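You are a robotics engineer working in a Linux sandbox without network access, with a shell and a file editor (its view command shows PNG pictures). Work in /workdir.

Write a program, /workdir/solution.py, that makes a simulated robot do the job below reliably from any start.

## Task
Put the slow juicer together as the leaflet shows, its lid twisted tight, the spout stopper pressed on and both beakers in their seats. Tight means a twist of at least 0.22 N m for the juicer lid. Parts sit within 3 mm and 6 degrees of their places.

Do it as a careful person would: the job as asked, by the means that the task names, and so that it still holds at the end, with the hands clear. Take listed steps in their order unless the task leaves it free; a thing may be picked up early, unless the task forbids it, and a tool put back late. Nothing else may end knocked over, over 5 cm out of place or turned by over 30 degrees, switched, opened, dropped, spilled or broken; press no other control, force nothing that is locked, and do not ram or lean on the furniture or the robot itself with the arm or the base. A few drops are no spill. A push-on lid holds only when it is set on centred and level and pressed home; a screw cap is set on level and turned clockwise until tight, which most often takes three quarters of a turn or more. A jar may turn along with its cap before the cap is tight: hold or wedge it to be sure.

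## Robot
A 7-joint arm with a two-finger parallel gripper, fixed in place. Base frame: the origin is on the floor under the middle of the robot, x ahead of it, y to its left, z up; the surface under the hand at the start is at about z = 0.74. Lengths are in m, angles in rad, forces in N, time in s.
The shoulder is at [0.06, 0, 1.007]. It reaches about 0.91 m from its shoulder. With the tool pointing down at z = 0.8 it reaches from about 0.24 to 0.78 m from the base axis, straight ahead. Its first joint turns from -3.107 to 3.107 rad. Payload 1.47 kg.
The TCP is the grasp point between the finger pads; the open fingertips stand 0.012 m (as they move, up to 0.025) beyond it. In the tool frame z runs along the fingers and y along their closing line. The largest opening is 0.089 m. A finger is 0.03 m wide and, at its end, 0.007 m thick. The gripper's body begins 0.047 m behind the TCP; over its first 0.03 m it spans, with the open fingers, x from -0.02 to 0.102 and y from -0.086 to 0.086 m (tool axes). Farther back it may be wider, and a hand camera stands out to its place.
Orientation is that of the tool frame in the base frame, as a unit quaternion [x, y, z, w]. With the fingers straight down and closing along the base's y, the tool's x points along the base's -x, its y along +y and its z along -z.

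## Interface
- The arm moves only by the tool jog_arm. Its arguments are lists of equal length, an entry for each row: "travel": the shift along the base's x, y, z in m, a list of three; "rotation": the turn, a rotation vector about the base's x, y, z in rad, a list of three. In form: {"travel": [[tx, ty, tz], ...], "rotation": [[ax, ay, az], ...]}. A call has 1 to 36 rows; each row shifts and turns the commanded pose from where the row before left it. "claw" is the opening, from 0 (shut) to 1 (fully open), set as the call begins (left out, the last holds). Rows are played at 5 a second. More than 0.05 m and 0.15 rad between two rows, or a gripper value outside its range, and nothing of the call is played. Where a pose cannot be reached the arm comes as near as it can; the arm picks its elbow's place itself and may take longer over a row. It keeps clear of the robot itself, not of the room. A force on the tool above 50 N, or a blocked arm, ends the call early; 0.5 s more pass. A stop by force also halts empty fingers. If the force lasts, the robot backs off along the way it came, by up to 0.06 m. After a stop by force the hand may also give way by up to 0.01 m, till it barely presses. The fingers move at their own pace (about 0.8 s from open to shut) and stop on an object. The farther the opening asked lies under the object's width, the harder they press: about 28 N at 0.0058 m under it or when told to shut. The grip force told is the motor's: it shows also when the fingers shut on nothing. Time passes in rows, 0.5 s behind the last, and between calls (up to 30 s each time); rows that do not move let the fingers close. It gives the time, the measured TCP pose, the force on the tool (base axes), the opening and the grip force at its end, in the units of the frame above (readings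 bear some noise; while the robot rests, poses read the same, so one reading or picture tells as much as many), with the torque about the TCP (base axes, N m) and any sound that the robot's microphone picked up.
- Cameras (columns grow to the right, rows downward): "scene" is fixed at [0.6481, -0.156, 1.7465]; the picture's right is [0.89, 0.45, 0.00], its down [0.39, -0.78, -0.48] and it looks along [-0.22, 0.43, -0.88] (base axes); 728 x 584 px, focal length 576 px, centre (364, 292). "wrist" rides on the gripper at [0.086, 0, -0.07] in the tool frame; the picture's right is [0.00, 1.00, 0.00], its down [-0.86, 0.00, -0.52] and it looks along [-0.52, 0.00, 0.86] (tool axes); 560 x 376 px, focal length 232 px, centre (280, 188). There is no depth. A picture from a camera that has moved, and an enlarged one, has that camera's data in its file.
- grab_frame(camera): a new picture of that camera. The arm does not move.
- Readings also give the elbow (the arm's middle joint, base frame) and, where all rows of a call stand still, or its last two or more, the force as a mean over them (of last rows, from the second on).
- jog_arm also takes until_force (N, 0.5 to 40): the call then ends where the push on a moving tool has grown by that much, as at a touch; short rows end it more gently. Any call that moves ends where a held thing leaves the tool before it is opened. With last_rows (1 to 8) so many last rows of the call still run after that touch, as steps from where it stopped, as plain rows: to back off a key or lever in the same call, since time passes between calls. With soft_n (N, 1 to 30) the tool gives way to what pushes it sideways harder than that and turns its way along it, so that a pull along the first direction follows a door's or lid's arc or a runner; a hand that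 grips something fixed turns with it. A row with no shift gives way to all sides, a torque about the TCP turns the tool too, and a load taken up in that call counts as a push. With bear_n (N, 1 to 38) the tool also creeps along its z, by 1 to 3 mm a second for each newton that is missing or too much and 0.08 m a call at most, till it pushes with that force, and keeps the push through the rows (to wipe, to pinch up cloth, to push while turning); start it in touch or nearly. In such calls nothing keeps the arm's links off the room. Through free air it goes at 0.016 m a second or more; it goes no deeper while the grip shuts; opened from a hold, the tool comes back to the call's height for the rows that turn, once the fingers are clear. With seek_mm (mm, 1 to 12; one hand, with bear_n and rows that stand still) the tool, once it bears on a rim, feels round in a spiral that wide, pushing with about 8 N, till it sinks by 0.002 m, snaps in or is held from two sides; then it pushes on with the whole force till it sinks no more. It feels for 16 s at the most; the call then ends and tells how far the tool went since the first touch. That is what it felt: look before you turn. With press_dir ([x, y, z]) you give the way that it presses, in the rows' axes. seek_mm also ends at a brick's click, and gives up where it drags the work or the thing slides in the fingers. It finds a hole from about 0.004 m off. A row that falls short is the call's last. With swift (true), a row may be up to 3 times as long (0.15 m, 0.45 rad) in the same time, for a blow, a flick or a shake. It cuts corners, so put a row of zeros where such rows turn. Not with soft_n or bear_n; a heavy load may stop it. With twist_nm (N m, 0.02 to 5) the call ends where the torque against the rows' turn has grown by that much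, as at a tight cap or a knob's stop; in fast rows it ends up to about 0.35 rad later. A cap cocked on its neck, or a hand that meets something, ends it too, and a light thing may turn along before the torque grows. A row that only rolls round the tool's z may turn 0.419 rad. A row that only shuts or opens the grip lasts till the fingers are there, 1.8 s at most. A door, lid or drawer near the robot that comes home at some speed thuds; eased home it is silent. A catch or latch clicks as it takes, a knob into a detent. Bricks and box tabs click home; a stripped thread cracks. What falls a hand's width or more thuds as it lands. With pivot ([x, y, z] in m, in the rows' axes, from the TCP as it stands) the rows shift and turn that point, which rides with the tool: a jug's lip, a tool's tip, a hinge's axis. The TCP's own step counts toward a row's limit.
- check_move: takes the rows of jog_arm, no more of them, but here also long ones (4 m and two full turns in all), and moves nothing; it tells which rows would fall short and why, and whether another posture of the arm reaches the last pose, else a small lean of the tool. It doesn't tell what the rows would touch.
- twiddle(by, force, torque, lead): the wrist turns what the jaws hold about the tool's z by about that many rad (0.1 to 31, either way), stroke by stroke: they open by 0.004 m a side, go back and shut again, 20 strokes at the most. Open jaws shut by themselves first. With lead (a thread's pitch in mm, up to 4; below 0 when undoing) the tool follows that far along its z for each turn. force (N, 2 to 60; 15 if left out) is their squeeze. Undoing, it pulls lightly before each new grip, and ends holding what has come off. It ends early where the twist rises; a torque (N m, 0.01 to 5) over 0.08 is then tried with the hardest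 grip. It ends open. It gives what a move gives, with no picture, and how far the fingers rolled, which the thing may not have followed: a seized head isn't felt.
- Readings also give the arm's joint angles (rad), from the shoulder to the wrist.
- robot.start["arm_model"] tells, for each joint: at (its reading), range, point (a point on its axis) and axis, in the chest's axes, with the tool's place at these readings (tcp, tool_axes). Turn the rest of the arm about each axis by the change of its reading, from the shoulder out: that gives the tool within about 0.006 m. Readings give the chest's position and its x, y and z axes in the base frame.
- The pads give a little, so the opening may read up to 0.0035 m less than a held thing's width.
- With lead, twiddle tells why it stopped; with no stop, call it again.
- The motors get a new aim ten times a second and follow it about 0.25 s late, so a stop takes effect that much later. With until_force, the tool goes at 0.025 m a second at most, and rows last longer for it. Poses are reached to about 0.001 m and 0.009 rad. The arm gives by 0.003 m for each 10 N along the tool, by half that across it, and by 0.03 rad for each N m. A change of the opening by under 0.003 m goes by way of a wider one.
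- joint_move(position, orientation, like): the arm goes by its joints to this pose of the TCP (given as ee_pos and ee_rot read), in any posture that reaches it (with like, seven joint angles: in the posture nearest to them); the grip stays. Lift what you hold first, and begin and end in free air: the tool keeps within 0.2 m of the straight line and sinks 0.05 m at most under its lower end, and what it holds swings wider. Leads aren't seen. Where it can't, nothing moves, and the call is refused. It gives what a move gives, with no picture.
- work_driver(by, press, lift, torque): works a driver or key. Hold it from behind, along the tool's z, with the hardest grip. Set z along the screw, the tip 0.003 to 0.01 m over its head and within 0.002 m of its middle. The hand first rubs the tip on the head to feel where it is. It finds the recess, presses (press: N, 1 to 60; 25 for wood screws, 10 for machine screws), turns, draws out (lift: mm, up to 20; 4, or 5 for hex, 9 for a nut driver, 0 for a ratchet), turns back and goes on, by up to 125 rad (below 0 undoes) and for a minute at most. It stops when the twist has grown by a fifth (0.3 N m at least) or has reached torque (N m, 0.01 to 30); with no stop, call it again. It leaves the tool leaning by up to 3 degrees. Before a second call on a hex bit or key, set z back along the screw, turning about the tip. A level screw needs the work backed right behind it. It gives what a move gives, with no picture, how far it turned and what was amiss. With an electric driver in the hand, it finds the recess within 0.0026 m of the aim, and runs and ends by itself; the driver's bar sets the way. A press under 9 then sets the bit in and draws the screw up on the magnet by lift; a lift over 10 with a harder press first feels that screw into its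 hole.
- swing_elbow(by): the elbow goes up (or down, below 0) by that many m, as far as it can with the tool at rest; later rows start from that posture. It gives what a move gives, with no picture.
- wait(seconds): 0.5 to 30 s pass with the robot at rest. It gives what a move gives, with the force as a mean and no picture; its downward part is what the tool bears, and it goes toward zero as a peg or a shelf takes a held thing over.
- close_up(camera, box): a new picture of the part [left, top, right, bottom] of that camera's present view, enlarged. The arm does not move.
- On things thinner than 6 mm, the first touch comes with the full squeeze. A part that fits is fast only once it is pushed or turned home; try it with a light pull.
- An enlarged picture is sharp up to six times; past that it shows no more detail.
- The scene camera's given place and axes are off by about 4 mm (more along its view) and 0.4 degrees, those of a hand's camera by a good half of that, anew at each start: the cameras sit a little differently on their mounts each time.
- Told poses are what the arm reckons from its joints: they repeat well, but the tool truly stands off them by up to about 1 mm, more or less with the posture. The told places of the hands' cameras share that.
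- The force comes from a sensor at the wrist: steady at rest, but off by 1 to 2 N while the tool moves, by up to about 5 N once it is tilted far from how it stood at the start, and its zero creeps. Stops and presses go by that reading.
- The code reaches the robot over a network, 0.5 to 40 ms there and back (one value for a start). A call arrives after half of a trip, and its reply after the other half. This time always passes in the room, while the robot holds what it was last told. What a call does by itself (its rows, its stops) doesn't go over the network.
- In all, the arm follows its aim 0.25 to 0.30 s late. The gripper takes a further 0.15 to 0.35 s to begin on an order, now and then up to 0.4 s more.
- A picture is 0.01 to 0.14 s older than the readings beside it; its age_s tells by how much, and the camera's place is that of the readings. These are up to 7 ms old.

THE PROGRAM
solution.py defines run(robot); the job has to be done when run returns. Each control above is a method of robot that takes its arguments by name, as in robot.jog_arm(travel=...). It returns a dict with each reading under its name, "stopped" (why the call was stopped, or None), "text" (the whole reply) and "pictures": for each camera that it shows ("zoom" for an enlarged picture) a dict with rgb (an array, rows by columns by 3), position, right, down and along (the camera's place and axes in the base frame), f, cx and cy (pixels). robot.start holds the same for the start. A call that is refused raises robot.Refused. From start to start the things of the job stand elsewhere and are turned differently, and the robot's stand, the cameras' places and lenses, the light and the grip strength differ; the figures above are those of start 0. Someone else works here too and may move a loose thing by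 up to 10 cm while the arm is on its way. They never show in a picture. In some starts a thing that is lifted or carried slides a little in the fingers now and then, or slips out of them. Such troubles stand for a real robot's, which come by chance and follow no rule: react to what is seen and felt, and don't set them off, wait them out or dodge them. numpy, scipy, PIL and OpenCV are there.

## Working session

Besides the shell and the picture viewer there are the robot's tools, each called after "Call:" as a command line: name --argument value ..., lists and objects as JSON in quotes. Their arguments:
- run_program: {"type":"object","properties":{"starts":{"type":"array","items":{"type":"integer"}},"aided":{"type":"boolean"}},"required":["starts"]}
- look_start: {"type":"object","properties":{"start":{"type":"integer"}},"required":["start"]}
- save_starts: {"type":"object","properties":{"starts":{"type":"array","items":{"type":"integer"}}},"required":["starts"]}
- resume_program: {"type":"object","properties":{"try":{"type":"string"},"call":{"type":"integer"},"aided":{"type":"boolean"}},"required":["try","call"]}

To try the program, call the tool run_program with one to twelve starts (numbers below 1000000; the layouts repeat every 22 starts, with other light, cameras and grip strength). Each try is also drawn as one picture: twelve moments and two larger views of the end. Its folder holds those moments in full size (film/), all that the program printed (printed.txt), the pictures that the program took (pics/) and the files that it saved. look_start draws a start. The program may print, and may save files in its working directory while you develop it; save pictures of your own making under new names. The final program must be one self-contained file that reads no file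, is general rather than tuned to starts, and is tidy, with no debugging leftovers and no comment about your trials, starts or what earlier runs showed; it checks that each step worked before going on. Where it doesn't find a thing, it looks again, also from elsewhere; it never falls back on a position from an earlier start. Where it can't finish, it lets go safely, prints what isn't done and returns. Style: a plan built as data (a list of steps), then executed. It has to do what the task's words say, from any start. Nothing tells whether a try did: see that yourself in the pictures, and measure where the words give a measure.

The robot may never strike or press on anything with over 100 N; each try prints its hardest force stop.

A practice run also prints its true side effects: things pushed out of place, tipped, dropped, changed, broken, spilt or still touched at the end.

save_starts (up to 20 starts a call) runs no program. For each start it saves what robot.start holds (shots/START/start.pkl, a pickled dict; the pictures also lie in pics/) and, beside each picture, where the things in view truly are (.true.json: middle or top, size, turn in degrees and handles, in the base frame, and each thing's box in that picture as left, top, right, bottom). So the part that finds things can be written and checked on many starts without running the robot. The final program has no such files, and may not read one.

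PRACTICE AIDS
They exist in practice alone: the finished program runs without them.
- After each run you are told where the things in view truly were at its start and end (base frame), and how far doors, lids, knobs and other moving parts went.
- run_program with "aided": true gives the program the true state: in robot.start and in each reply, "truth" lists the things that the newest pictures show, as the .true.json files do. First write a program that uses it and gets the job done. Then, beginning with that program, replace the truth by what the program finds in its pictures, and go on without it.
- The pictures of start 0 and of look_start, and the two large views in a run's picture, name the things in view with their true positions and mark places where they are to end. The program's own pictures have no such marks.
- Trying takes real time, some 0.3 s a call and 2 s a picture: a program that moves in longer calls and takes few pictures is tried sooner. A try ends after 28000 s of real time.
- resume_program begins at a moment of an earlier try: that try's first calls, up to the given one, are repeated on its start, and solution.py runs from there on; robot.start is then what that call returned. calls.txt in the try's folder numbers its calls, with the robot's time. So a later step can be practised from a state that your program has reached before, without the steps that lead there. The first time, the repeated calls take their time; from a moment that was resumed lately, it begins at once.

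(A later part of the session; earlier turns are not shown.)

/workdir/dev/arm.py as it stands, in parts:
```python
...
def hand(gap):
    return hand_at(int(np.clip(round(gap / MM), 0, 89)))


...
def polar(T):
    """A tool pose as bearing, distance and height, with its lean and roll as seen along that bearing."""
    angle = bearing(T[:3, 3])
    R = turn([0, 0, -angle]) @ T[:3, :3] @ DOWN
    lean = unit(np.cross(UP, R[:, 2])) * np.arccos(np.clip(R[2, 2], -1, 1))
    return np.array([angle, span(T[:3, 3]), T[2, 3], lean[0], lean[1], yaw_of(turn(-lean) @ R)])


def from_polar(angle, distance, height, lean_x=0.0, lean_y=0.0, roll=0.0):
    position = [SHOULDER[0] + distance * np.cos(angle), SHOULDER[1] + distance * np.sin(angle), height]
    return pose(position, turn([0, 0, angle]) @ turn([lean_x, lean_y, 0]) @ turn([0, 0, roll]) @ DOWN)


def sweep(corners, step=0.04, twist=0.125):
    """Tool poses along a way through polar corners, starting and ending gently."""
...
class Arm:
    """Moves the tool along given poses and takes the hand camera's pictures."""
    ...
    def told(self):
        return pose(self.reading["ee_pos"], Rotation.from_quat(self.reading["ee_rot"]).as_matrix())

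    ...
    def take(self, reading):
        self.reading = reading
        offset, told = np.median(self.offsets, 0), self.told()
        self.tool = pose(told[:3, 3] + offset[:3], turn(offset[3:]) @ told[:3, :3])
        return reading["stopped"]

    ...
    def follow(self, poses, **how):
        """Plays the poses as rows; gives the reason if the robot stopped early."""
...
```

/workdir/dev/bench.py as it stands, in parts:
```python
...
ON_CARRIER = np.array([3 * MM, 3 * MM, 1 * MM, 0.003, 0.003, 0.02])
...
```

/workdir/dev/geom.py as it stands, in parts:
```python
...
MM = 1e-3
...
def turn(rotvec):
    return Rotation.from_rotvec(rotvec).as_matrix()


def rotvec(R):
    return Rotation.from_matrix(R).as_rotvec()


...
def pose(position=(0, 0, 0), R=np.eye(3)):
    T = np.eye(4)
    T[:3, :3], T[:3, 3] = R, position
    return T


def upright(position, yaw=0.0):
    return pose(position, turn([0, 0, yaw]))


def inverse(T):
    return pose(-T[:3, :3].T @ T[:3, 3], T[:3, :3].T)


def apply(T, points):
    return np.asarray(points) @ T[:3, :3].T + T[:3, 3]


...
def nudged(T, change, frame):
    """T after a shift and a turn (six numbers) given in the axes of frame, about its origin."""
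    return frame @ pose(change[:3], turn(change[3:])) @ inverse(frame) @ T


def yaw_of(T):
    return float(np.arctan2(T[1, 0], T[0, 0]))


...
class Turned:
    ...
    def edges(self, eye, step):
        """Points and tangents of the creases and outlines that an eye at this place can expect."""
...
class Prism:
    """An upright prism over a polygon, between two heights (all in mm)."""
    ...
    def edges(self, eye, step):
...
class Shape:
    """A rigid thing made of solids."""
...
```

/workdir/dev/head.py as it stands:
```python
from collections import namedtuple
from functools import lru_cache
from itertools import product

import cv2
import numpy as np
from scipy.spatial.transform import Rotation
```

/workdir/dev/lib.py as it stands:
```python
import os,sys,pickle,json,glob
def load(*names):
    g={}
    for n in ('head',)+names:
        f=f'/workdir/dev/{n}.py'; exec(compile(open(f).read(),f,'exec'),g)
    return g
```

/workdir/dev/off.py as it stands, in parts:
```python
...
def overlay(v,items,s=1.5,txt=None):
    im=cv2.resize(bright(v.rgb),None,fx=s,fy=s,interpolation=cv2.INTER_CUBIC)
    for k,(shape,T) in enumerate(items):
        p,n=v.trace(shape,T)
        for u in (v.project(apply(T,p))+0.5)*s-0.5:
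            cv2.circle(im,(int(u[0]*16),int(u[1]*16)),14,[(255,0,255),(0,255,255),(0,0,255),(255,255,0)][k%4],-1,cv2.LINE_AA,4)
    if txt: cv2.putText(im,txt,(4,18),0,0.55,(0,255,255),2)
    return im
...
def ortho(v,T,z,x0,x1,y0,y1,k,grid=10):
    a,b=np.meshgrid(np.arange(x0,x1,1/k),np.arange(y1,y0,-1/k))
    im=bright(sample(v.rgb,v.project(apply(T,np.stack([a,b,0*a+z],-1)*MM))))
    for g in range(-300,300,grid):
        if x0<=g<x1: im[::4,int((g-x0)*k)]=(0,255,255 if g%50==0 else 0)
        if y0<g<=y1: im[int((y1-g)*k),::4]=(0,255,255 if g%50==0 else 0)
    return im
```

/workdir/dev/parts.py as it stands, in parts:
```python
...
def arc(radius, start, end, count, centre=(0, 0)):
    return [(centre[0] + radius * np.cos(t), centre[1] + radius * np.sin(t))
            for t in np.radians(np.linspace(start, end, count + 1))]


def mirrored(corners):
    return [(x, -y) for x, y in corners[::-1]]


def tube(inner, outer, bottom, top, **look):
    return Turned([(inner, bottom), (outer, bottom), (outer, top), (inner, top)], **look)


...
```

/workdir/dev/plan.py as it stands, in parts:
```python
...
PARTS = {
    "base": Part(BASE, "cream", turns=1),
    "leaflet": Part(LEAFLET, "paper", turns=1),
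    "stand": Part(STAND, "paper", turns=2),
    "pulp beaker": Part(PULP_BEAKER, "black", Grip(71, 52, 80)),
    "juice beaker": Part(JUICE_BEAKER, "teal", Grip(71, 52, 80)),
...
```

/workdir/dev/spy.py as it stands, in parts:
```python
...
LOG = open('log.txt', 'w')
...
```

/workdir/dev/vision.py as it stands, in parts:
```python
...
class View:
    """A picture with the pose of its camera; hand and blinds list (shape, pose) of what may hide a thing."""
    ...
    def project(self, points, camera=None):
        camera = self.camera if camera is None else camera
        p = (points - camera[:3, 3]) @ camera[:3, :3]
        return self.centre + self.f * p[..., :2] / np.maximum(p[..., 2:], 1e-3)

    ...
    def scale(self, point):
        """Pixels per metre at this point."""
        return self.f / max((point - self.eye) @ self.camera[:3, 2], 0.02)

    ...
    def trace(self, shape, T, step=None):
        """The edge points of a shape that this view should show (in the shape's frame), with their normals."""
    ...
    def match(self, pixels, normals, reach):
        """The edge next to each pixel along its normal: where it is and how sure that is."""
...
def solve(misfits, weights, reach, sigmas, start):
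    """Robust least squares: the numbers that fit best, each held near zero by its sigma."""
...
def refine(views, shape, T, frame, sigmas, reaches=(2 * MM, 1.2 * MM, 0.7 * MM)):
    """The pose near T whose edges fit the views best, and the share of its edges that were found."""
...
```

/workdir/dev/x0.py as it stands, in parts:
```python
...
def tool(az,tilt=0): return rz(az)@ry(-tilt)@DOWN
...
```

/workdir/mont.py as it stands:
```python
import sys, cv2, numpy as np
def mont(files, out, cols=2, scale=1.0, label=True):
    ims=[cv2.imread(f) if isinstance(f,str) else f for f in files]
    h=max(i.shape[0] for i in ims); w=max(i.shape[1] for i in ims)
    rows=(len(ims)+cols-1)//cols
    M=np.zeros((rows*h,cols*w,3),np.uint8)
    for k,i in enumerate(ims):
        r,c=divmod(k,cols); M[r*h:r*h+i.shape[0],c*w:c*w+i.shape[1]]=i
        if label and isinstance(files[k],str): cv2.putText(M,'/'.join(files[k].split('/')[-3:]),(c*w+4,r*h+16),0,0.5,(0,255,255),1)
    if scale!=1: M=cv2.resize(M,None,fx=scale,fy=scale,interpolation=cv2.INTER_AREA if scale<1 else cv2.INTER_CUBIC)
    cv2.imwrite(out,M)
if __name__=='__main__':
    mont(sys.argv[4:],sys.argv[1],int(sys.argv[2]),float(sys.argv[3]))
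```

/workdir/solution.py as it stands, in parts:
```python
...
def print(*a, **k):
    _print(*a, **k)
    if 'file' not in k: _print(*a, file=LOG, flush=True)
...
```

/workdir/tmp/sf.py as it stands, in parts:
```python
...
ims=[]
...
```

View /workdir/runs/007_start4/film.png

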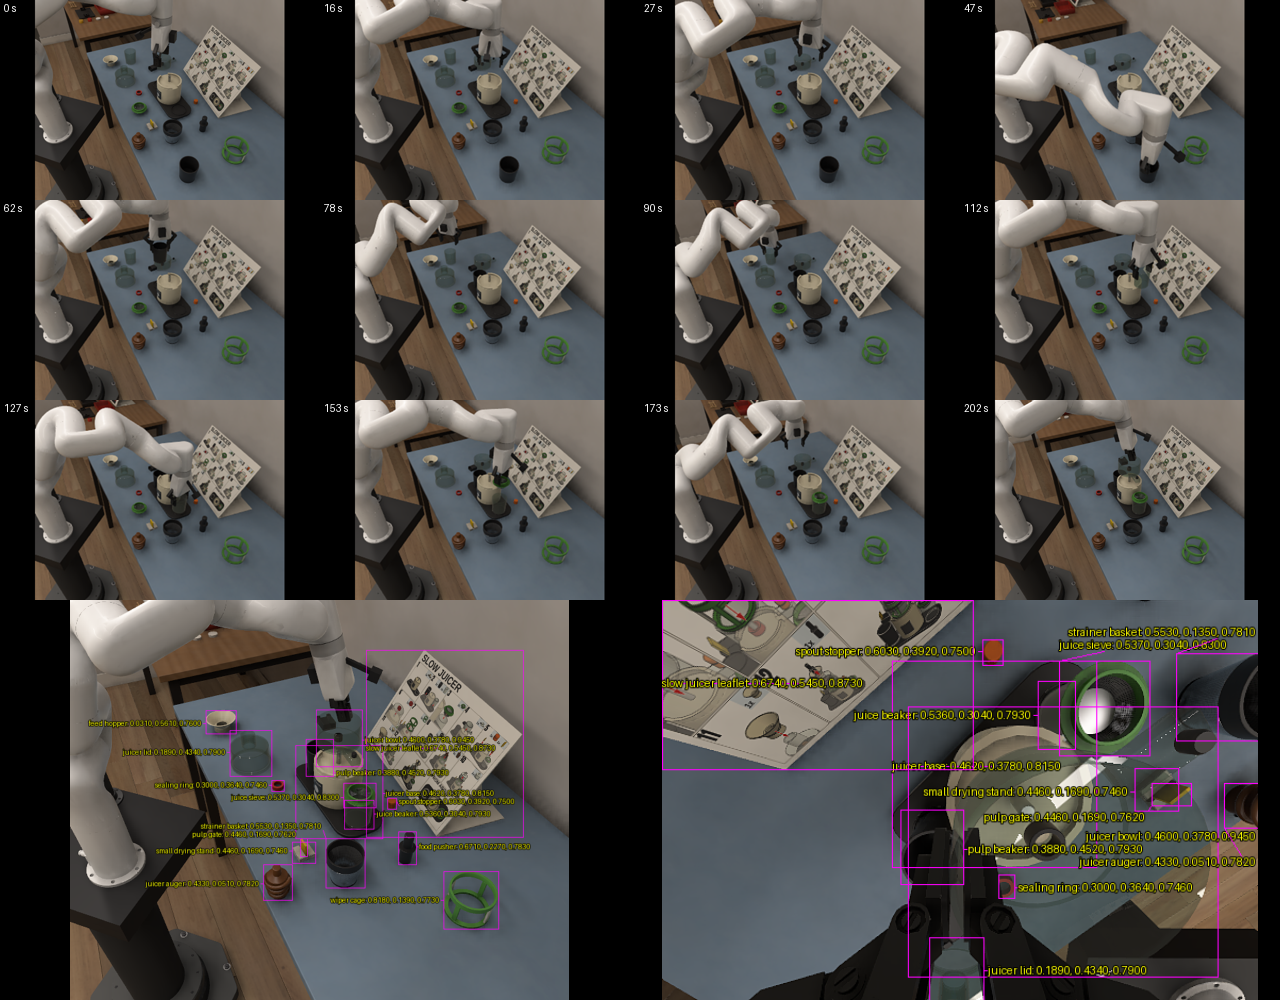

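```bash
cd /workdir; grep -m1 -o "stopped in row.*" runs/007_start4/log.txt; cd runs/007_start4; python ../../mont.py ../../tmp/a.png 3 1 fit002.jpg fit010.jpg fit017.jpg fit033.jpg fit041.jpg fit042.jpg; cat ../../tmp/sf.py | head -70
```

```text
stopped in row 5: the force on the tool changed by as much as was asked; the commanded pose now lies on the row's line, as far along as the tool got
exec(open('/workdir/dev/off.py').read())
def arc(r,a,b,n,c=(0,0)): return [(c[0]+r*np.cos(t),c[1]+r*np.sin(t)) for t in np.radians(np.linspace(a,b,n+1))]
def base(p):
    plate=arc(p['c1'],0,90,3,(152-p['c1'],64-p['c1']))+arc(p['c2'],90,180,4,(-152+p['c2'],64-p['c2']))
    plate+= [(x,-y) for x,y in plate[::-1]]
    col=arc(p['ro'],p['a0'],p['a1'],8)+arc(p['ri'],p['a1'],p['a0'],8)
    return Shape(Prism(plate,0,p['t']),Turned([(0,p['t']),(p['r0'],p['t']),(p['r1'],p['h']),(0,p['h'])]),
      Turned([(0,p['h']),(p['sp'],p['h']),(p['sp'],151),(0,151)]),
      Prism(col,p['h'],p['ch']),Prism([(x,-y) for x,y in col[::-1]],p['h'],p['ch']),
      ring(p['si'],p['so'],p['t'],p['sh'],x=p['sx']),ring(p['si'],p['so'],p['t'],p['sh'],x=-p['sx']))
def bowl(p):
    S=[Turned([(0,0),(p['r0'],0),(53,55),(p['ri'],55),(p['ri0'],p['fl']),(0,p['fl'])],clear=True),ring(p['hi'],p['ho'],p['fl'],p['hh']),
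       block(p['ox'],p['ox1'],-p['ow'],p['ow'],0,p['oh']), block(p['sx0'],p['sx'],-p['sw'],p['sw'],0,p['sh'],clear=True),
       Turned([(0,p['sh']),(p['nr'],p['sh']),(p['nr'],p['nh']),(0,p['nh'])],x=p['nx'])]
    for s in (1,-1):
        S+=[block(p['lx1'],p['ox'],*sorted((s*p['ry'],s*p['rw'])),0,p['rh']),block(p['lx'],p['lx1'],*sorted((s*p['ly'],s*p['rw'])),0,p['rh'])]
    return Shape(*S)
M={
 'base':(base,dict(c1=38,c2=30,ro=61,ri=53.7,a0=13.5,a1=160.5,t=10,r0=60,r1=60,h=115,sp=5,ch=124,si=34,so=37,sh=14,sx=106.5)),
 'bowl':(bowl,dict(r0=52.5,ri=50,ri0=49.5,fl=4,hi=7,ho=9.6,hh=19,ox=-83.5,ox1=-51.5,ow=16.5,oh=20,sx0=50,sx=98,sw=11.5,sh=16,nr=5.5,nh=26,nx=87,lx=-93,lx1=-89.8,ry=13.8,rw=17,ly=9,rh=22.5)),
 'jb':(lambda p:Shape(Turned([(0,0),(p['r0'],0),(36,80),(p['ri'],80),(p['ri0'],p['f']),(0,p['f'])],clear=True)),dict(r0=32,ri=33.5,ri0=29.5,f=3.5)),
 'pb':(lambda p:Shape(Turned([(0,0),(p['r0'],0),(36,80),(p['ri'],80),(29.5,3),(0,3)])),dict(r0=32,ri=33.5)),
 'sieve':(lambda p:Shape(Turned([(0,0),(20,0),(27,p['z0']),(38,p['z0']),(38,p['z1']),(p['ro'],p['z1']),(p['ro'],31),(p['ri'],31),(p['ri'],p['z2']),(p['rb'],p['zb']),(0,p['zb'])])),dict(z0=19,z1=22.5,ro=30,ri=27,z2=21,rb=18,zb=2)),
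 'cage':(lambda p:Shape(ring(p['ti'],p['to'],p['tz'],66),ring(p['bi'],p['bo'],0,p['bz'])),dict(ti=43,to=47,tz=57,bi=37.5,bo=47,bz=4)),
 'bas':(lambda p:Shape(Turned([(17,0),(p['r0'],0),(p['r1'],p['z1']),(p['r2'],p['z1']),(p['r3'],82),(p['ri'],82),(p['ri2'],p['z1']),(p['ri2']-1,p['z1']),(p['r0']-3,4),(17,4)])),dict(r0=29.6,r1=38.5,r2=40,r3=41,z1=62,ri=37.5,ri2=37.5)),
 'aug':(lambda p:Shape(Turned([(0,0),(p['r0'],0),(p['r1'],p['z1']),(p['k'],p['z2']),(p['k'],82.5),(p['k']-1.5,84),(0,84)])),dict(r0=19,r1=22,z1=58.5,z2=67,k=8.5)),
 'hop':(lambda p:Shape(Turned([(20,0),(p['n'],0),(p['n'],14),(45,40),(p['ri'],40),(p['l'],p['lz']),(p['h'],p['lz']),(p['h'],p['hz']),(20,p['hz'])])),dict(n=24,ri=42,l=21.5,lz=17.5,h=15.8,hz=14)),
 'push':(lambda p:Shape(Turned([(0,0),(p['r0']-1.5,0),(p['r0'],1.5),(p['r0'],p['z0']),(19,p['z0']),(19,p['z1']),(p['k'],p['z1']),(p['k'],84),(p['k']-2,86),(0,86)])),dict(r0=14.5,z0=45,z1=48.5,k=11)),
 'stop':(lambda p:Shape(Turned([(0,0),(p['r'],0),(p['r'],p['z']),(p['r']-1.3,20),(0,20)])),dict(r=10.5,z=18.7)),
 'ring':(lambda p:Shape(ring(p['ri'],p['ro'],0,p['z'])),dict(ri=10.5,ro=16,z=12)),
 'lid':(lambda p:Shape(Turned([(54,0),(57,0),(57,p['sk']),(p['r'],p['sk']),(p['r'],p['z']),(p['co'],p['z']),(p['co'],100),(p['ci'],100),(p['ci'],p['z']-3),(p['r']-3,p['z']-3),(p['r']-3,p['sk']),(54,p['sk']-.1)],clear=True)),dict(sk=9,r=53.5,z=62,co=19,ci=16)),
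}
L4=pickle.load(open('runs/004_start1/views.pkl','rb')); C4=pickle.load(open('tmp/corr4.pkl','rb'))
L6=pickle.load(open('runs/006_start11/views.pkl','rb')); C6,Tb=pickle.load(open('tmp/corr6.pkl','rb'))
def g4(a,n=4): return [View(l['pic'],C4) for l in L4[a:a+n]]
def U(x,y,a=0): return upright([x+.0005,y+.0007,0.74],np.radians(a))
D={'base':[(g4(0,6),U(.444,.395,-40))],'bowl':[([View(l['pic'],C6) for l in L6[5:]],Tb@upright([0,0,0],np.radians(-60))),(g4(18),U(.248,.619,-51))],
 'jb':[(g4(6),U(.143,.738))],'pb':[(g4(10),U(.518,.111))],'sieve':[(g4(14),U(.26,.358))],'ring':[(g4(26),U(.678,.315))],'cage':[(g4(30),U(.783,.26))],'bas':[(g4(34),U(.6,.203))],
 'aug':[(g4(38),U(.562,.002))],'hop':[(g4(42),U(.063,.597))],'push':[(g4(46),U(.798,.097))],'stop':[(g4(50),U(.457,.56))],'lid':[(g4(54),U(.164,.477))]}
L5=pickle.load(open('runs/005_start5/views.pkl','rb'))
def cal(L,its):
    S=[];P={}
    for k,T,ix in its:
        sh=M[k][0](M[k][1]); P[k]=T
        for i in ix:
            v=View(L[i]['pic']); T2=search(v,sh,T,T,[.012,.012,.006,0,0,0],.001); T2,q=refine([v],sh,T2,T2,[.01,.01,.01,0,0,0]); S.append((v,sh,k,T2))
    C,P,m=calibrate(S,P,np.eye(4)); print('cal',C[:3,3]*1e3,rotvec(C[:3,:3])*1e3,m*1e3); return C,P
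C5,P5=cal(L5,[('ring',U(.543,.05),(0,1,2)),('hop',U(.069,.63),(3,4,5,10,11))])
C6,P6=cal(L6,[('ring',U(.346,.201),(0,1)),('hop',U(.066,.527),(2,3,4)),('bowl',D['bowl'][0][1],(5,6,7,8))])
D['bowl'][0]=([View(l['pic'],C6) for l in L6[5:]],P6['bowl'])
for k,a,xy in (('lid',8,(.122,.436)),('hop',10,(.069,.63)),('sieve',12,(.218,.332)),('aug',14,(.435,.051)),('push',16,(.405,.157)),('stop',18,(.294,.259))):
    vs=[View(l['pic'],C5) for l in L5[a:a+2]]; sh=M[k][0](M[k][1]); T=U(*xy); T=search(vs[0],sh,T,T,[.003,.003,0,0,0,0],.0005); D[k].append((vs,T))
def raw(s,eye,step):
    return s.edges(eye,step)[0]
ims=[]
for k in sys.argv[1:]:
    build,p0=M[k]; p=dict(p0); names=list(p); data=[list(d) for d in D[k]]
    for reach in (2,1.5,1.2,1,.7,.7,.5):
        s=build(p); alt=[[build({**p,n:p[n]+d}) for d in (.02,-.02)] for n in names]
        J=[];R=[];W=[]
        for j,(vs,T) in enumerate(data):
            for v in vs:
                eye=apply(inverse(T),v.eye); step=1.5*MM; allp=raw(s,eye,step); pts,nn=v.trace(s,T,step)
                from scipy.spatial import cKDTree
                sc=v.scale(apply(T,s.middle)); u=v.project(apply(T,pts)); found,sure=v.match(u,nn,max(reach*MM*sc,1.5))
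                res=lambda P,TT=T: np.sum((v.project(apply(TT,P))-found)*nn,1)/sc*1e3
                r=res(pts); Jv=np.zeros((len(r),len(names)+3*len(data)))
                for i,(a,b) in enumerate(alt):
                    q=raw(a,eye,step); d,ix=cKDTree(q).query(pts); Jv[:,i]=np.where(d<0.06*MM,res(q[ix])-r,0)/.02
                for i,ax in enumerate((0,1,5)):
```

View /workdir/tmp/a.png

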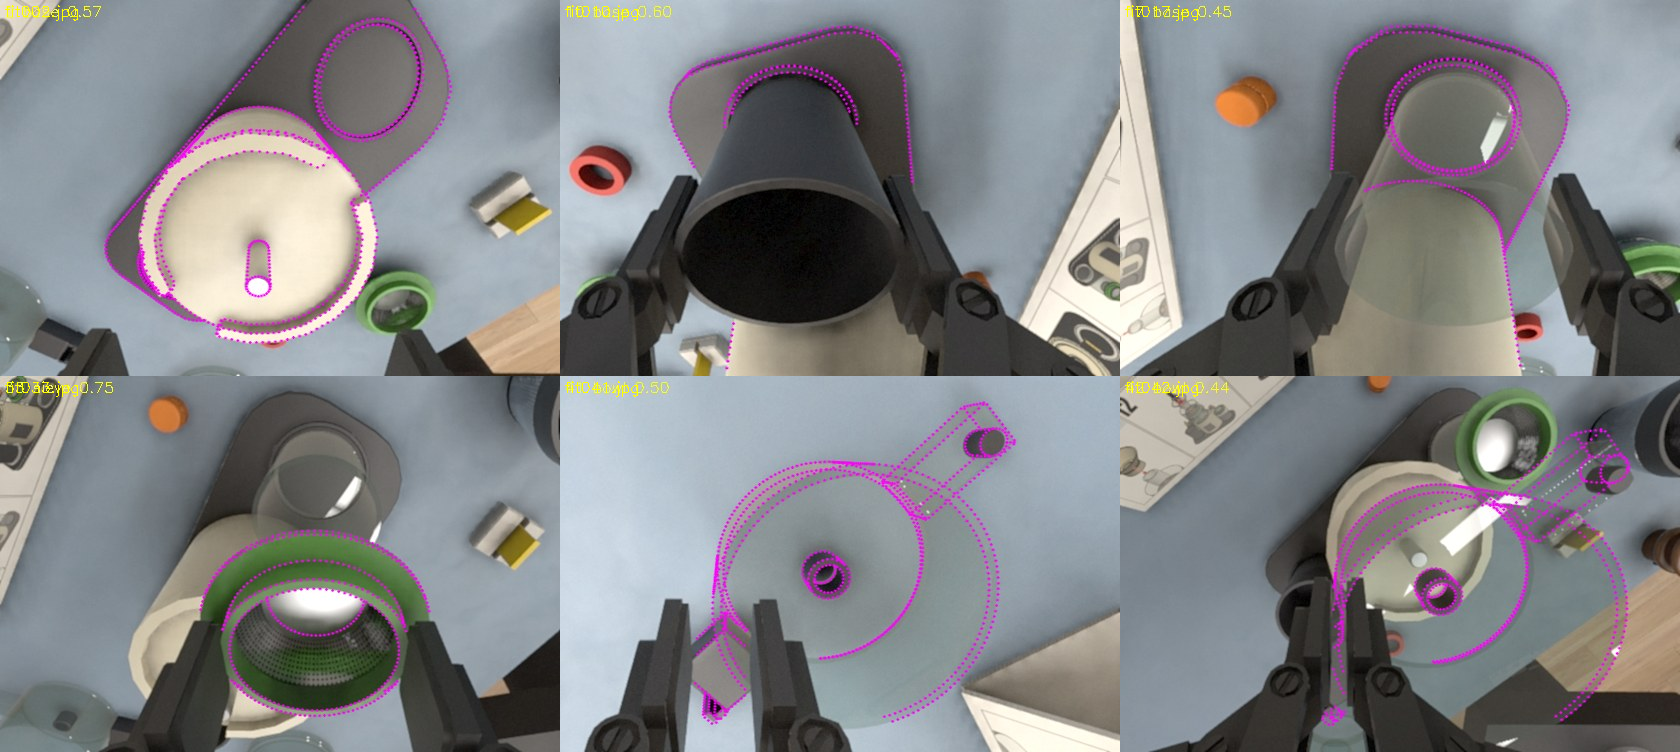

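```bash
cd /workdir; cat > dev/x1.py <<'E'

def run(robot):
    np.set_printoptions(precision=2, suppress=True, linewidth=200)
    arm = Arm(robot)
    T = from_polar(0.7, 0.58, 1.05)
    arm.follow(sweep([polar(arm.tool), polar(T)]))
    def show(tag):
        r = arm.reading
        print(tag, (arm.tool - T)[:3, 3] * 1e3, rotvec(arm.tool[:3, :3] @ T[:3, :3].T) * 1e3, r['joint angles'], r['elbow'])
    show('arrive')
    arm.take(robot.swing_elbow(by=0.2)); show('swing'); print(arm.reading['text'][:300])
    Z = [0, 0, 0]
    for k in range(3):
        arm.take(robot.jog_arm(travel=[Z], rotation=[Z])); show('zero')
    for k in range(2):
        arm.take(robot.wait(seconds=1)); show('wait')
    for k in range(10):
        arm.take(robot.jog_arm(travel=[[0.0002, 0, 0]], rotation=[Z])); show(f'x+{0.2*(k+1):.1f}')
    for k in range(5):
        arm.take(robot.jog_arm(travel=[[-0.0004, 0, 0], Z, Z, Z, Z], rotation=[Z] * 5)); show(f'x+{2-0.4*(k+1):.1f} slow')
    for k in range(4):
        arm.take(robot.jog_arm(travel=[[0, 0, -0.002]] * 5, rotation=[Z] * 5)); show(f'z-{10*(k+1)}')
    for k in range(4):
        arm.take(robot.jog_arm(travel=[[0, 0, 0.002]] * 5, rotation=[Z] * 5, until_force=4)); show(f'z-{40-10*(k+1)} uf')
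    for k in range(3):
        arm.take(robot.jog_arm(travel=[[0, 0, -0.02], [0, 0, 0.02], Z], rotation=[Z] * 3)); show('bounce')
E
cd dev; cat head.py geom.py vision.py parts.py arm.py x1.py > ../solution.py
```

```text
(no output)
```

Call:
run_program --starts '[4]'

```text
start 4: the program ran to its end; ended at 41 s after 33 calls; force stops 0; side effects: none; picture: runs/008_start4/film.png
truly, at the start (base frame, m): juicer base middle [0.462, 0.378, 0.815], turned -45.0 degrees; juice beaker middle [0.137, 0.624, 0.78], turned -32.0 degrees; pulp beaker middle [0.66, -0.015, 0.78], turned -23.0 degrees; juice sieve middle [0.351, 0.247, 0.755], turned -59.0 degrees; juicer bowl middle [0.337, 0.657, 0.767], turned 53.0 degrees; pulp gate middle [0.446, 0.169, 0.762], turned -44.0 degrees; sealing ring middle [0.3, 0.364, 0.746], turned 54.0 degrees; wiper cage middle [0.818, 0.139, 0.773], turned 150.0 degrees; strainer basket middle [0.553, 0.135, 0.781], turned 7.0 degrees; juicer auger middle [0.433, 0.051, 0.782], turned 171.0 degrees; feed hopper middle [0.031, 0.561, 0.76], turned -17.0 degrees; food pusher middle [0.671, 0.227, 0.783], turned -91.0 degrees; spout stopper middle [0.603, 0.392, 0.75], turned 45.0 degrees; juicer lid middle [0.189, 0.434, 0.79], turned -47.0 degrees; small drying stand middle [0.446, 0.169, 0.746], turned -44.0 degrees; slow juicer leaflet middle [0.674, 0.545, 0.873], turned -52.0 degrees
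truly, at the end (base frame, m): juicer base middle [0.462, 0.378, 0.815], turned -45.0 degrees; juice beaker middle [0.137, 0.624, 0.78], turned -32.0 degrees; pulp beaker middle [0.66, -0.015, 0.78], turned -23.0 degrees; juice sieve middle [0.351, 0.247, 0.755], turned -59.0 degrees; juicer bowl middle [0.337, 0.657, 0.767], turned 53.0 degrees; pulp gate middle [0.446, 0.169, 0.762], turned -44.0 degrees; sealing ring middle [0.3, 0.364, 0.746], turned 54.0 degrees; wiper cage middle [0.818, 0.139, 0.773], turned 150.0 degrees; strainer basket middle [0.553, 0.135, 0.781], turned 7.0 degrees; juicer auger middle [0.433, 0.051, 0.782], turned 171.0 degrees; feed hopper middle [0.031, 0.561, 0.76], turned -17.0 degrees; food pusher middle [0.671, 0.227, 0.783], turned -91.0 degrees; spout stopper middle [0.603, 0.392, 0.75], turned 45.0 degrees; juicer lid middle [0.189, 0.434, 0.79], turned -47.0 degrees; slow juicer leaflet middle [0.674, 0.545, 0.873], turned -52.0 degrees; small drying stand middle [0.446, 0.169, 0.746], turned -44.0 degrees
.016] [0.177, 0.1041, 1.2599]
x+1.4 [ 0.69  0.64 -1.  ] [-0.78  1.87  4.08] [0.742, 0.377, -0.054, 1.316, 0.021, 1.452, -0.016] [0.177, 0.1041, 1.2599]
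x+1.6 [ 1.89 -0.26 -1.4 ] [-0.78  1.87  4.08] [0.738, 0.379, -0.056, 1.312, 0.023, 1.454, -0.017] [0.1777, 0.104, 1.2598]
x+1.8 [ 1.89 -0.26 -1.3 ] [-0.78  1.87  4.08] [0.738, 0.379, -0.056, 1.312, 0.023, 1.454, -0.017] [0.1777, 0.104, 1.2598]
x+2.0 [ 1.89 -0.26 -1.3 ] [-0.78  1.87  4.08] [0.738, 0.379, -0.056, 1.312, 0.023, 1.454, -0.017] [0.1777, 0.104, 1.2598]
x+1.6 slow [ 1.89 -0.26 -1.3 ] [-0.78  1.87  4.08] [0.738, 0.379, -0.056, 1.312, 0.023, 1.454, -0.017] [0.1777, 0.104, 1.2598]
x+1.2 slow [ 0.59  0.44 -1.1 ] [-0.78  1.87  4.08] [0.74, 0.377, -0.054, 1.316, 0.021, 1.452, -0.016] [0.177, 0.1031, 1.26]
x+0.8 slow [ 0.59  0.54 -1.1 ] [-0.78  1.87  4.08] [0.74, 0.377, -0.054, 1.316, 0.021, 1.452, -0.016] [0.1769, 0.104, 1.2601]
x+0.4 slow [ 0.59  0.54 -1.1 ] [-0.78  1.87  4.08] [0.74, 0.377, -0.054, 1.316, 0.021, 1.452, -0.016] [0.1769, 0.104, 1.2601]
x+0.0 slow [-0.01 -0.06 -1.2 ] [-0.78  1.87  4.08] [0.742, 0.374, -0.054, 1.321, 0.021, 1.45, -0.016] [0.177, 0.103, 1.261]
z-10 [ -0.31   0.04 -10.3 ] [-0.78  1.87  4.08] [0.74, 0.37, -0.052, 1.353, 0.021, 1.422, -0.016] [0.1759, 0.102, 1.2609]
z-20 [ -0.11  -0.16 -20.6 ] [-0.78  1.87  4.08] [0.74, 0.367, -0.052, 1.386, 0.021, 1.391, -0.016] [0.176, 0.1021, 1.262]
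z-30 [  0.09   0.14 -30.8 ] [-0.78  1.87  4.08] [0.74, 0.367, -0.051, 1.414, 0.021, 1.363, -0.016] [0.176, 0.1021, 1.262]
z-40 [  0.19   0.04 -41.2 ] [-0.78  1.87  4.08] [0.738, 0.368, -0.049, 1.443, 0.019, 1.333, -0.016] [0.176, 0.1021, 1.262]
z-30 uf [ -0.01  -0.06 -30.8 ] [-0.78  1.87  4.08] [0.738, 0.367, -0.049, 1.415, 0.019, 1.363, -0.014] [0.176, 0.1021, 1.262]
z-20 uf [  0.09   0.14 -20.7 ] [-0.78  1.87  4.08] [0.737, 0.368, -0.047, 1.384, 0.019, 1.393, -0.014] [0.176, 0.1021, 1.262]
z-10 uf [ -0.11   0.04 -10.7 ] [-0.78  1.87  4.08] [0.737, 0.37, -0.047, 1.353, 0.019, 1.421, -0.014] [0.176, 0.102, 1.2611]
z-0 uf [ 0.09  0.04 -1.1 ] [-0.78  1.87  4.08] [0.735, 0.374, -0.045, 1.319, 0.019, 1.45, -0.014] [0.1767, 0.103, 1.261]
bounce [-0.21  0.24 -0.7 ] [-0.78  1.87  4.08] [0.733, 0.374, -0.042, 1.319, 0.017, 1.45, -0.012] [0.1769, 0.1019, 1.2611]
bounce [-0.51  0.14 -1.  ] [-0.78  1.87  4.08] [0.73, 0.372, -0.038, 1.323, 0.016, 1.449, -0.01] [0.1769, 0.1019, 1.2611]
bounce [-0.71  0.14 -0.8 ] [-0.78  1.87  4.08] [0.728, 0.372, -0.035, 1.323, 0.014, 1.449, -0.01] [0.1769, 0.1019, 1.2611]
```

```bash
cd /workdir; head -28 runs/008_start4/printed.txt | cut -c1-170
```

```text
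arrive [-0.41  0.24 -0.9 ] [-0.78  1.87  2.2 ] [0.742, 0.374, -0.056, 1.319, 0.021, 1.452, -0.012] [0.1768, 0.1029, 1.2609]
swing [-0.51  0.14 -1.  ] [-0.78  1.87  4.08] [0.742, 0.374, -0.054, 1.321, 0.021, 1.45, -0.016] [0.1768, 0.1029, 1.2609]
t: 5.6
ee_pos: [0.5033, 0.3744, 1.049]
ee_rot: [0.939, 0.345, -0.001, 0.0]
wrist_force: [0.1, -0.2, 0.0]
moment: [0.03, 0.01, 0.0]
finger_gap: 0.0888
finger_force: 0.1
joint angles: [0.742, 0.374, -0.054, 1.321, 0.021, 1.45, -0.016]
elbow: [0.1768, 0.1029, 1.2609]
out of reach, approached as far as 
zero [-0.51  0.14 -1.  ] [-0.78  1.87  4.08] [0.742, 0.374, -0.054, 1.321, 0.021, 1.45, -0.016] [0.1768, 0.1029, 1.2609]
zero [-0.51  0.14 -1.  ] [-0.78  1.87  4.08] [0.742, 0.374, -0.054, 1.321, 0.021, 1.45, -0.016] [0.1768, 0.1029, 1.2609]
zero [-0.51  0.14 -1.  ] [-0.78  1.87  4.08] [0.742, 0.374, -0.054, 1.321, 0.021, 1.45, -0.016] [0.1768, 0.1029, 1.2609]
wait [-0.51  0.14 -1.  ] [-0.78  1.87  4.08] [0.742, 0.374, -0.054, 1.321, 0.021, 1.45, -0.016] [0.1768, 0.1029, 1.2609]
wait [-0.51  0.14 -1.  ] [-0.78  1.87  4.08] [0.742, 0.374, -0.054, 1.321, 0.021, 1.45, -0.016] [0.1768, 0.1029, 1.2609]
x+0.2 [-0.51  0.14 -1.  ] [-0.78  1.87  4.08] [0.742, 0.374, -0.054, 1.321, 0.021, 1.45, -0.016] [0.1768, 0.1029, 1.2609]
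x+0.4 [-0.51  0.14 -1.  ] [-0.78  1.87  4.08] [0.742, 0.374, -0.054, 1.321, 0.021, 1.45, -0.016] [0.1768, 0.1029, 1.2609]
x+0.6 [ 0.69  0.64 -1.1 ] [-0.78  1.87  4.08] [0.742, 0.377, -0.054, 1.314, 0.023, 1.452, -0.016] [0.177, 0.1041, 1.2599]
x+0.8 [ 0.69  0.64 -1.  ] [-0.78  1.87  4.08] [0.742, 0.377, -0.054, 1.316, 0.021, 1.452, -0.016] [0.177, 0.1041, 1.2599]
x+1.0 [ 0.69  0.64 -1.  ] [-0.78  1.87  4.08] [0.742, 0.377, -0.054, 1.316, 0.021, 1.452, -0.016] [0.177, 0.1041, 1.2599]
x+1.2 [ 0.69  0.64 -1.  ] [-0.78  1.87  4.08] [0.742, 0.377, -0.054, 1.316, 0.021, 1.452, -0.016] [0.177, 0.1041, 1.2599]
x+1.4 [ 0.69  0.64 -1.  ] [-0.78  1.87  4.08] [0.742, 0.377, -0.054, 1.316, 0.021, 1.452, -0.016] [0.177, 0.1041, 1.2599]
x+1.6 [ 1.89 -0.26 -1.4 ] [-0.78  1.87  4.08] [0.738, 0.379, -0.056, 1.312, 0.023, 1.454, -0.017] [0.1777, 0.104, 1.2598]
x+1.8 [ 1.89 -0.26 -1.3 ] [-0.78  1.87  4.08] [0.738, 0.379, -0.056, 1.312, 0.023, 1.454, -0.017] [0.1777, 0.104, 1.2598]
x+2.0 [ 1.89 -0.26 -1.3 ] [-0.78  1.87  4.08] [0.738, 0.379, -0.056, 1.312, 0.023, 1.454, -0.017] [0.1777, 0.104, 1.2598]
x+1.6 slow [ 1.89 -0.26 -1.3 ] [-0.78  1.87  4.08] [0.738, 0.379, -0.056, 1.312, 0.023, 1.454, -0.017] [0.1777, 0.104, 1.2598]
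```

```bash
cd /workdir
cat >> dev/off.py <<'E'
def loadfit(run,n):
    d=pickle.load(open(glob.glob(f'/workdir/runs/{run:03d}_*')[0]+f'/fit{n:03d}.pkl','rb')); V=[]
    for w in d['views']:
        t=w['told']; v=View(dict(right=t[:3,0],down=t[:3,1],along=t[:3,2],position=t[:3,3],f=w['f'],cx=w['centre'][0]+.5,cy=w['centre'][1]+.5,rgb=w['rgb'])); v.camera=w['camera']
        if 'hand' in globals() and w['gap'] is not None: v.hand=[(hand(w['gap']),v.tool)]
        V.append(v)
    d['views']=V; d['v']=V[0]; return d
E
cat > tmp/t.py <<'E'
import os; os.environ['MODS']='geom vision parts plan arm bench job'
exec(open('/workdir/dev/off.py').read())
C=pose(np.array([ 1.54,-0.12,1.17])*MM,turn(np.array([-1.74,-0.62,-0.54])*1e-3))
T=upright([0.4621,0.3776,0.74],np.radians(-45.1)); ims=[]
for n,x0 in ((10,-165),(17,55),(2,55),(3,-165),(33,55),(4,-165)):
    v=loadfit(7,n)['v']; v.camera=v.told@C
    im=ortho(v,T,13,x0,x0+110,-75,75,4.5); ims.append(im)
mont(ims,'tmp/a.png',3)
E
python tmp/t.py; sed -n 70,100p tmp/sf.py
```

```text
                for i,ax in enumerate((0,1,5)):
                    e=np.zeros(6); e[ax]=1e-5*(1 if ax<5 else 10); Jv[:,len(names)+3*j+i]=(res(pts,nudged(T,e,T))-r)/1e-2
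                J.append(Jv);R.append(r);W.append(sure/(1+(r/(.35*reach))**2)**2)
        J,R,W=map(np.concatenate,(J,R,W)); H=J.T@(J*W[:,None]); d=-np.linalg.solve(H+np.eye(len(H))*1.0,J.T@(W*R))
        for i,n in enumerate(names): p[n]+=d[i]
        for j,dd in enumerate(data):
            e=np.zeros(6); e[[0,1,5]]=d[len(names)+3*j:len(names)+3*j+3]*[1e-3,1e-3,1e-2]; dd[1]=nudged(dd[1],e,dd[1])
    print(k,' '.join(f'{n}={p[n]:.1f}({H[i,i]:.0f})' for i,n in enumerate(names)),'med',np.median(np.abs(R)).round(2),[ (T[:2,3]*1e3,np.degrees(yaw_of(T)).round(1)) for _,T in data])
    vs,T=data[0 if k in('bowl','bas') else -1]
    for i in {'base':(1,4),'bowl':(10,),'bas':(2,)}.get(k,(1,)): ims.append(overlay(vs[i],[(build(p),T)],0.9))
mont(ims,'tmp/a.png',3)
```

View /workdir/tmp/a.png

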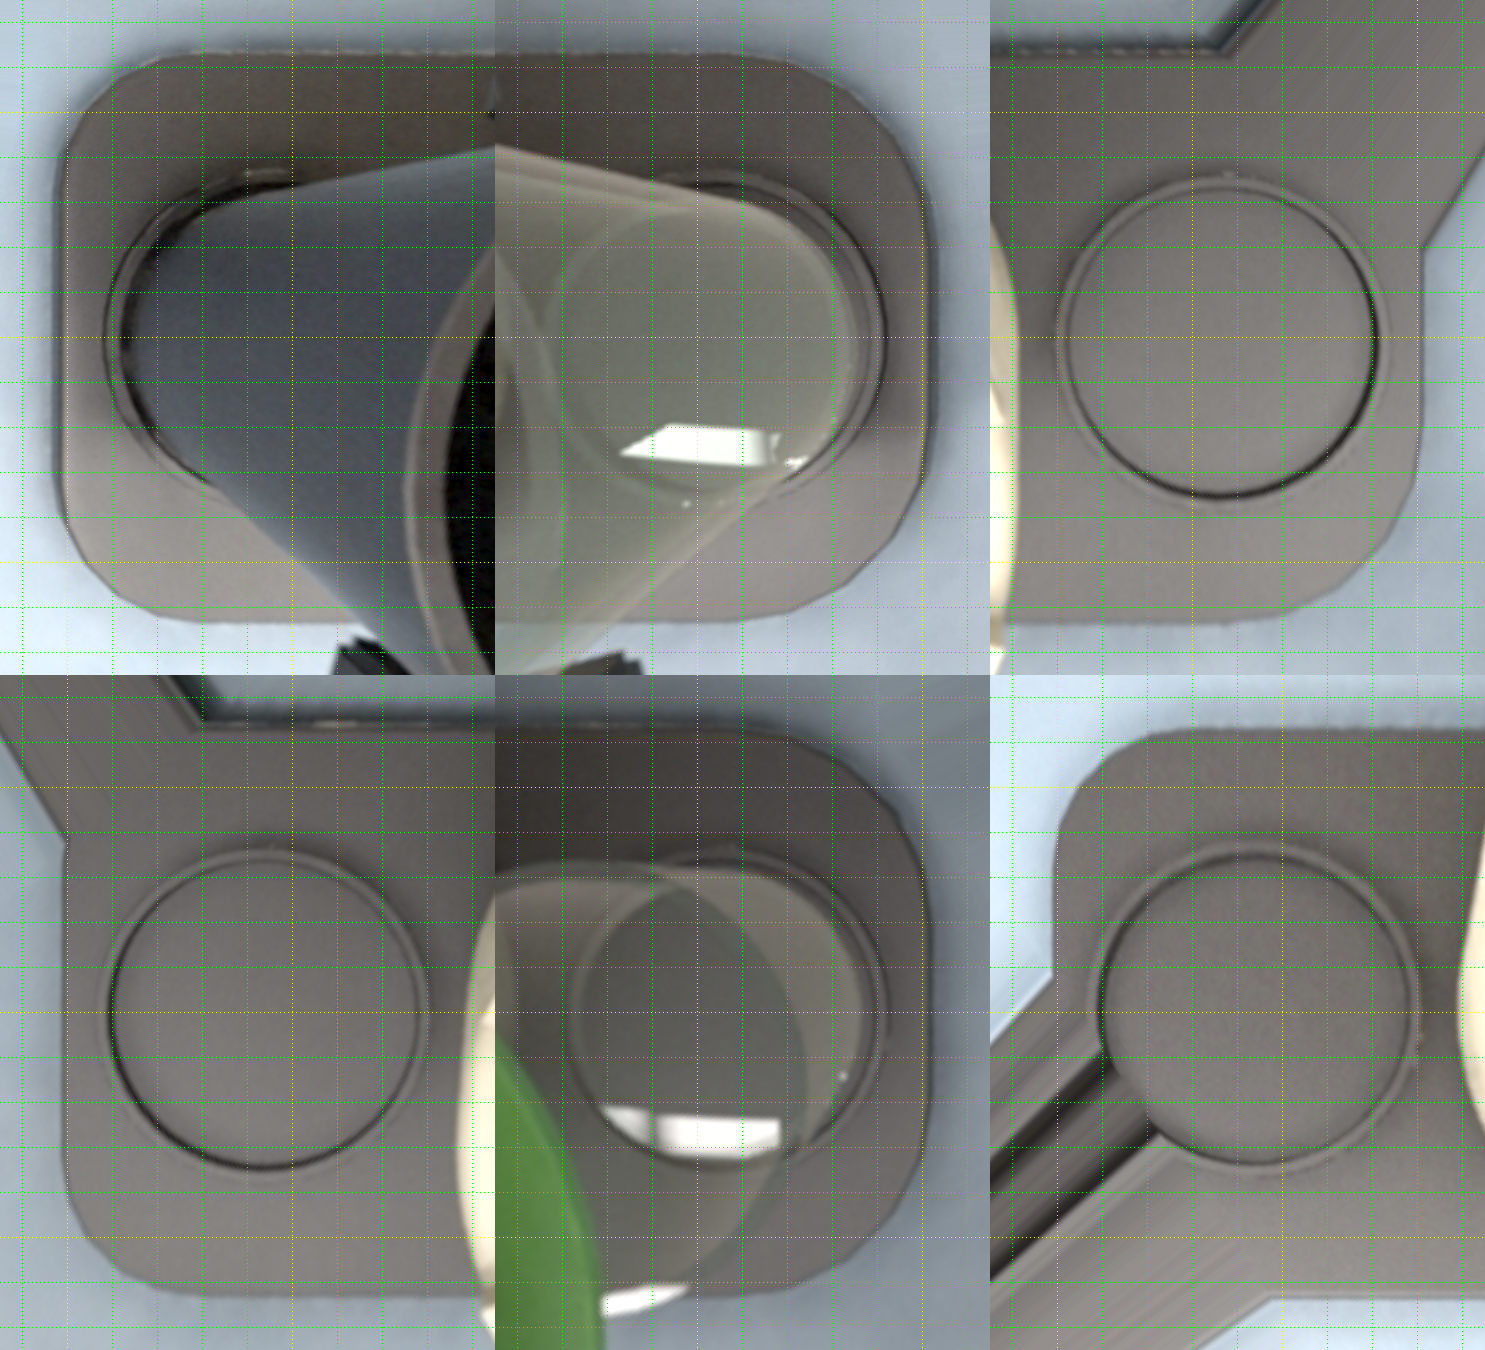

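```bash
cd /workdir; cat > tmp/sf2.py <<'E'
# joint fit: shape params + per-group (camera correction, pose)
import os; os.environ['MODS']='geom vision parts plan arm bench job'
exec(open('/workdir/dev/off.py').read())
from scipy.spatial import cKDTree
def shapefit(build,p0,groups,fixcam=False,reaches=(2,1.5,1.2,1,.7,.7,.5),zs=0.7):
    # groups: list of dict(views, T, C)
    p=dict(p0); names=list(p); N=len(names); G=len(groups); acc=np.zeros(N+12*G)
    sig=np.r_[np.full(N,3.0),np.tile([10,10,zs,1e-3,1e-3,30]+([1e-3]*6 if fixcam else [3,3,3,3,3,3]),G)]
    for reach in reaches:
        s=build(p); alt=[build({**p,n:p[n]+.02}) for n in names]; J=[];R=[];W=[]
        for j,g in enumerate(groups):
            T=g['T']
            for v in g['views']:
                v.camera=v.told@g['C']
                eye=apply(inverse(T),v.eye); step=1.5*MM; pts,nn=v.trace(s,T,step)
                if len(pts)<5: continue
                sc=v.scale(apply(T,s.middle)); u=v.project(apply(T,pts)); found,sure=v.match(u,nn,max(reach*MM*sc,1.5))
                res=lambda P,TT=T,cam=None: np.sum((v.project(apply(TT,P),cam)-found)*nn,1)/sc*1e3
                r=res(pts); Jv=np.zeros((len(r),len(acc)))
                for i,a in enumerate(alt):
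                    q=a.edges(eye,step)[0]; d,ix=cKDTree(q).query(pts); Jv[:,i]=np.where(d<0.06*MM,res(q[ix])-r,0)/.02
                for i in range(6):
                    e=np.zeros(6); e[i]=1e-5
                    Jv[:,N+12*j+i]=(res(pts,nudged(T,e,T))-r)/1e-2
                    Jv[:,N+12*j+6+i]=(res(pts,T,v.camera@pose(e[:3],turn(e[3:])))-r)/1e-2
                J.append(Jv);R.append(r);W.append(sure/(1+(r/(.35*reach))**2)**2)
        J,R,W=map(np.concatenate,(J,R,W)); H=J.T@(J*W[:,None]); d=-np.linalg.solve(H+np.diag(1/sig**2),J.T@(W*R)+acc/sig**2); acc+=d
        for i,n in enumerate(names): p[n]+=d[i]
        for j,g in enumerate(groups):
            e=d[N+12*j:N+12*j+12]*1e-3; g['T']=nudged(g['T'],e[:6],g['T']); g['C']=g['C']@pose(e[6:9],turn(e[9:]))
    print(' '.join(f'{n}={p[n]:.1f}({H[i,i]:.0f})' for i,n in enumerate(names)),'med',np.median(np.abs(R)).round(2))
    for g in groups: print('  T',g['T'][:3,3]*1e3,np.degrees(yaw_of(g['T'])).round(2),'C',g['C'][:3,3]*1e3,rotvec(g['C'][:3,:3])*1e3)
    return p
def fitview(run,n,name):
    d=loadfit(run,n); v=d['v']; v.blinds=[(PARTS[k].shape,T) for k,T in d['poses'].items() if k!=name]; return v
E
cat > tmp/t.py <<'E'
exec(open('/workdir/tmp/sf2.py').read())
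def base(p):
    L,W=p['L'],p['W']
    plate=arc(p['c1'],0,90,4,(L-p['c1'],W-p['c1']))+arc(p['c2'],90,180,4,(-L+p['c2'],W-p['c2']))
    col=arc(p['ro'],p['a0'],p['a1'],8)+arc(p['ri'],p['a1'],p['a0'],8)
    return Shape(Prism(plate+mirrored(plate),p['b'],p['t']),tube(0,p['r0'],p['t'],p['h']),tube(0,p['sp'],p['h'],151),
      Prism(col,p['h'],p['ch']),Prism(mirrored(col),p['h'],p['ch']),tube(p['si'],p['so'],p['t'],p['sh'],x=p['sx']),tube(p['si'],p['so'],p['t'],p['sh'],x=-p['sx']))
L4=pickle.load(open('runs/004_start1/views.pkl','rb')); C4=pickle.load(open('tmp/corr4.pkl','rb'))
C=pose(np.array([ 1.54,-0.12,1.17])*MM,turn(np.array([-1.74,-0.62,-0.54])*1e-3))
G=[dict(views=[View(l['pic']) for l in L4[:6]],T=upright([.4445,.3957,.74],np.radians(-40)),C=C4),
   dict(views=[fitview(7,n,'base') for n in (1,2,3,4,8,10,15,17,34,37)],T=upright([0.4621,0.3776,0.74],np.radians(-45.1)),C=C)]
p=shapefit(base,dict(L=151,W=63,c1=41,c2=31,ro=61.2,ri=53.7,a0=13.7,a1=159.9,b=0,t=12.6,r0=60.7,h=115.6,sp=5.4,ch=123.8,si=33.8,so=36.8,sh=14,sx=106.3),G)
s=base(p); g=G[1]
for v in g['views']:
    T,q=refine([v],s,g['T'],g['T'],ON_CARRIER); print((inverse(g['T'])@T)[:3,3]*1e3,np.degrees(yaw_of(inverse(g['T'])@T)).round(2),round(q,2))
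mont([overlay(g['views'][i],[(s,g['T'])],1.5) for i in (1,8)],'tmp/a.png',2)
E
python tmp/t.py
```

```text
L=151.4(615) W=63.5(815) c1=43.2(24) c2=30.6(14) ro=61.3(1384) ri=53.7(1279) a0=13.7(87) a1=159.9(62) b=4.7(11) t=14.2(163) r0=61.2(699) h=116.9(109) sp=5.8(354) ch=125.0(396) si=33.4(823) so=36.7(357) sh=14.2(49) sx=106.3(676) med 0.26
  T [444.85 395.46 739.93] -39.77 C [-0.03  2.98  2.55] [ 1.07  1.85 -1.78]
  T [462.05 377.6  739.92] -45.09 C [1.41 0.   0.  ] [-3.58  0.36 -2.56]
[-0.07  0.04 -0.06] -0.03 0.7
[-0.02 -0.05 -0.03] -0.2 0.74
[ 0.13 -0.21 -0.23] 0.01 0.73
[ 0.08  0.   -0.16] 0.08 0.72
[-0.19  0.07  0.32] -0.01 0.62
[ 0.12 -0.16 -0.24] 0.01 0.65
[0.22 0.17 0.27] -0.06 0.62
[-0.16 -0.01 -0.05] -0.12 0.53
[0.23 0.08 0.14] 0.06 0.54
[ 0.   -0.25 -0.05] 0.02 0.69
```

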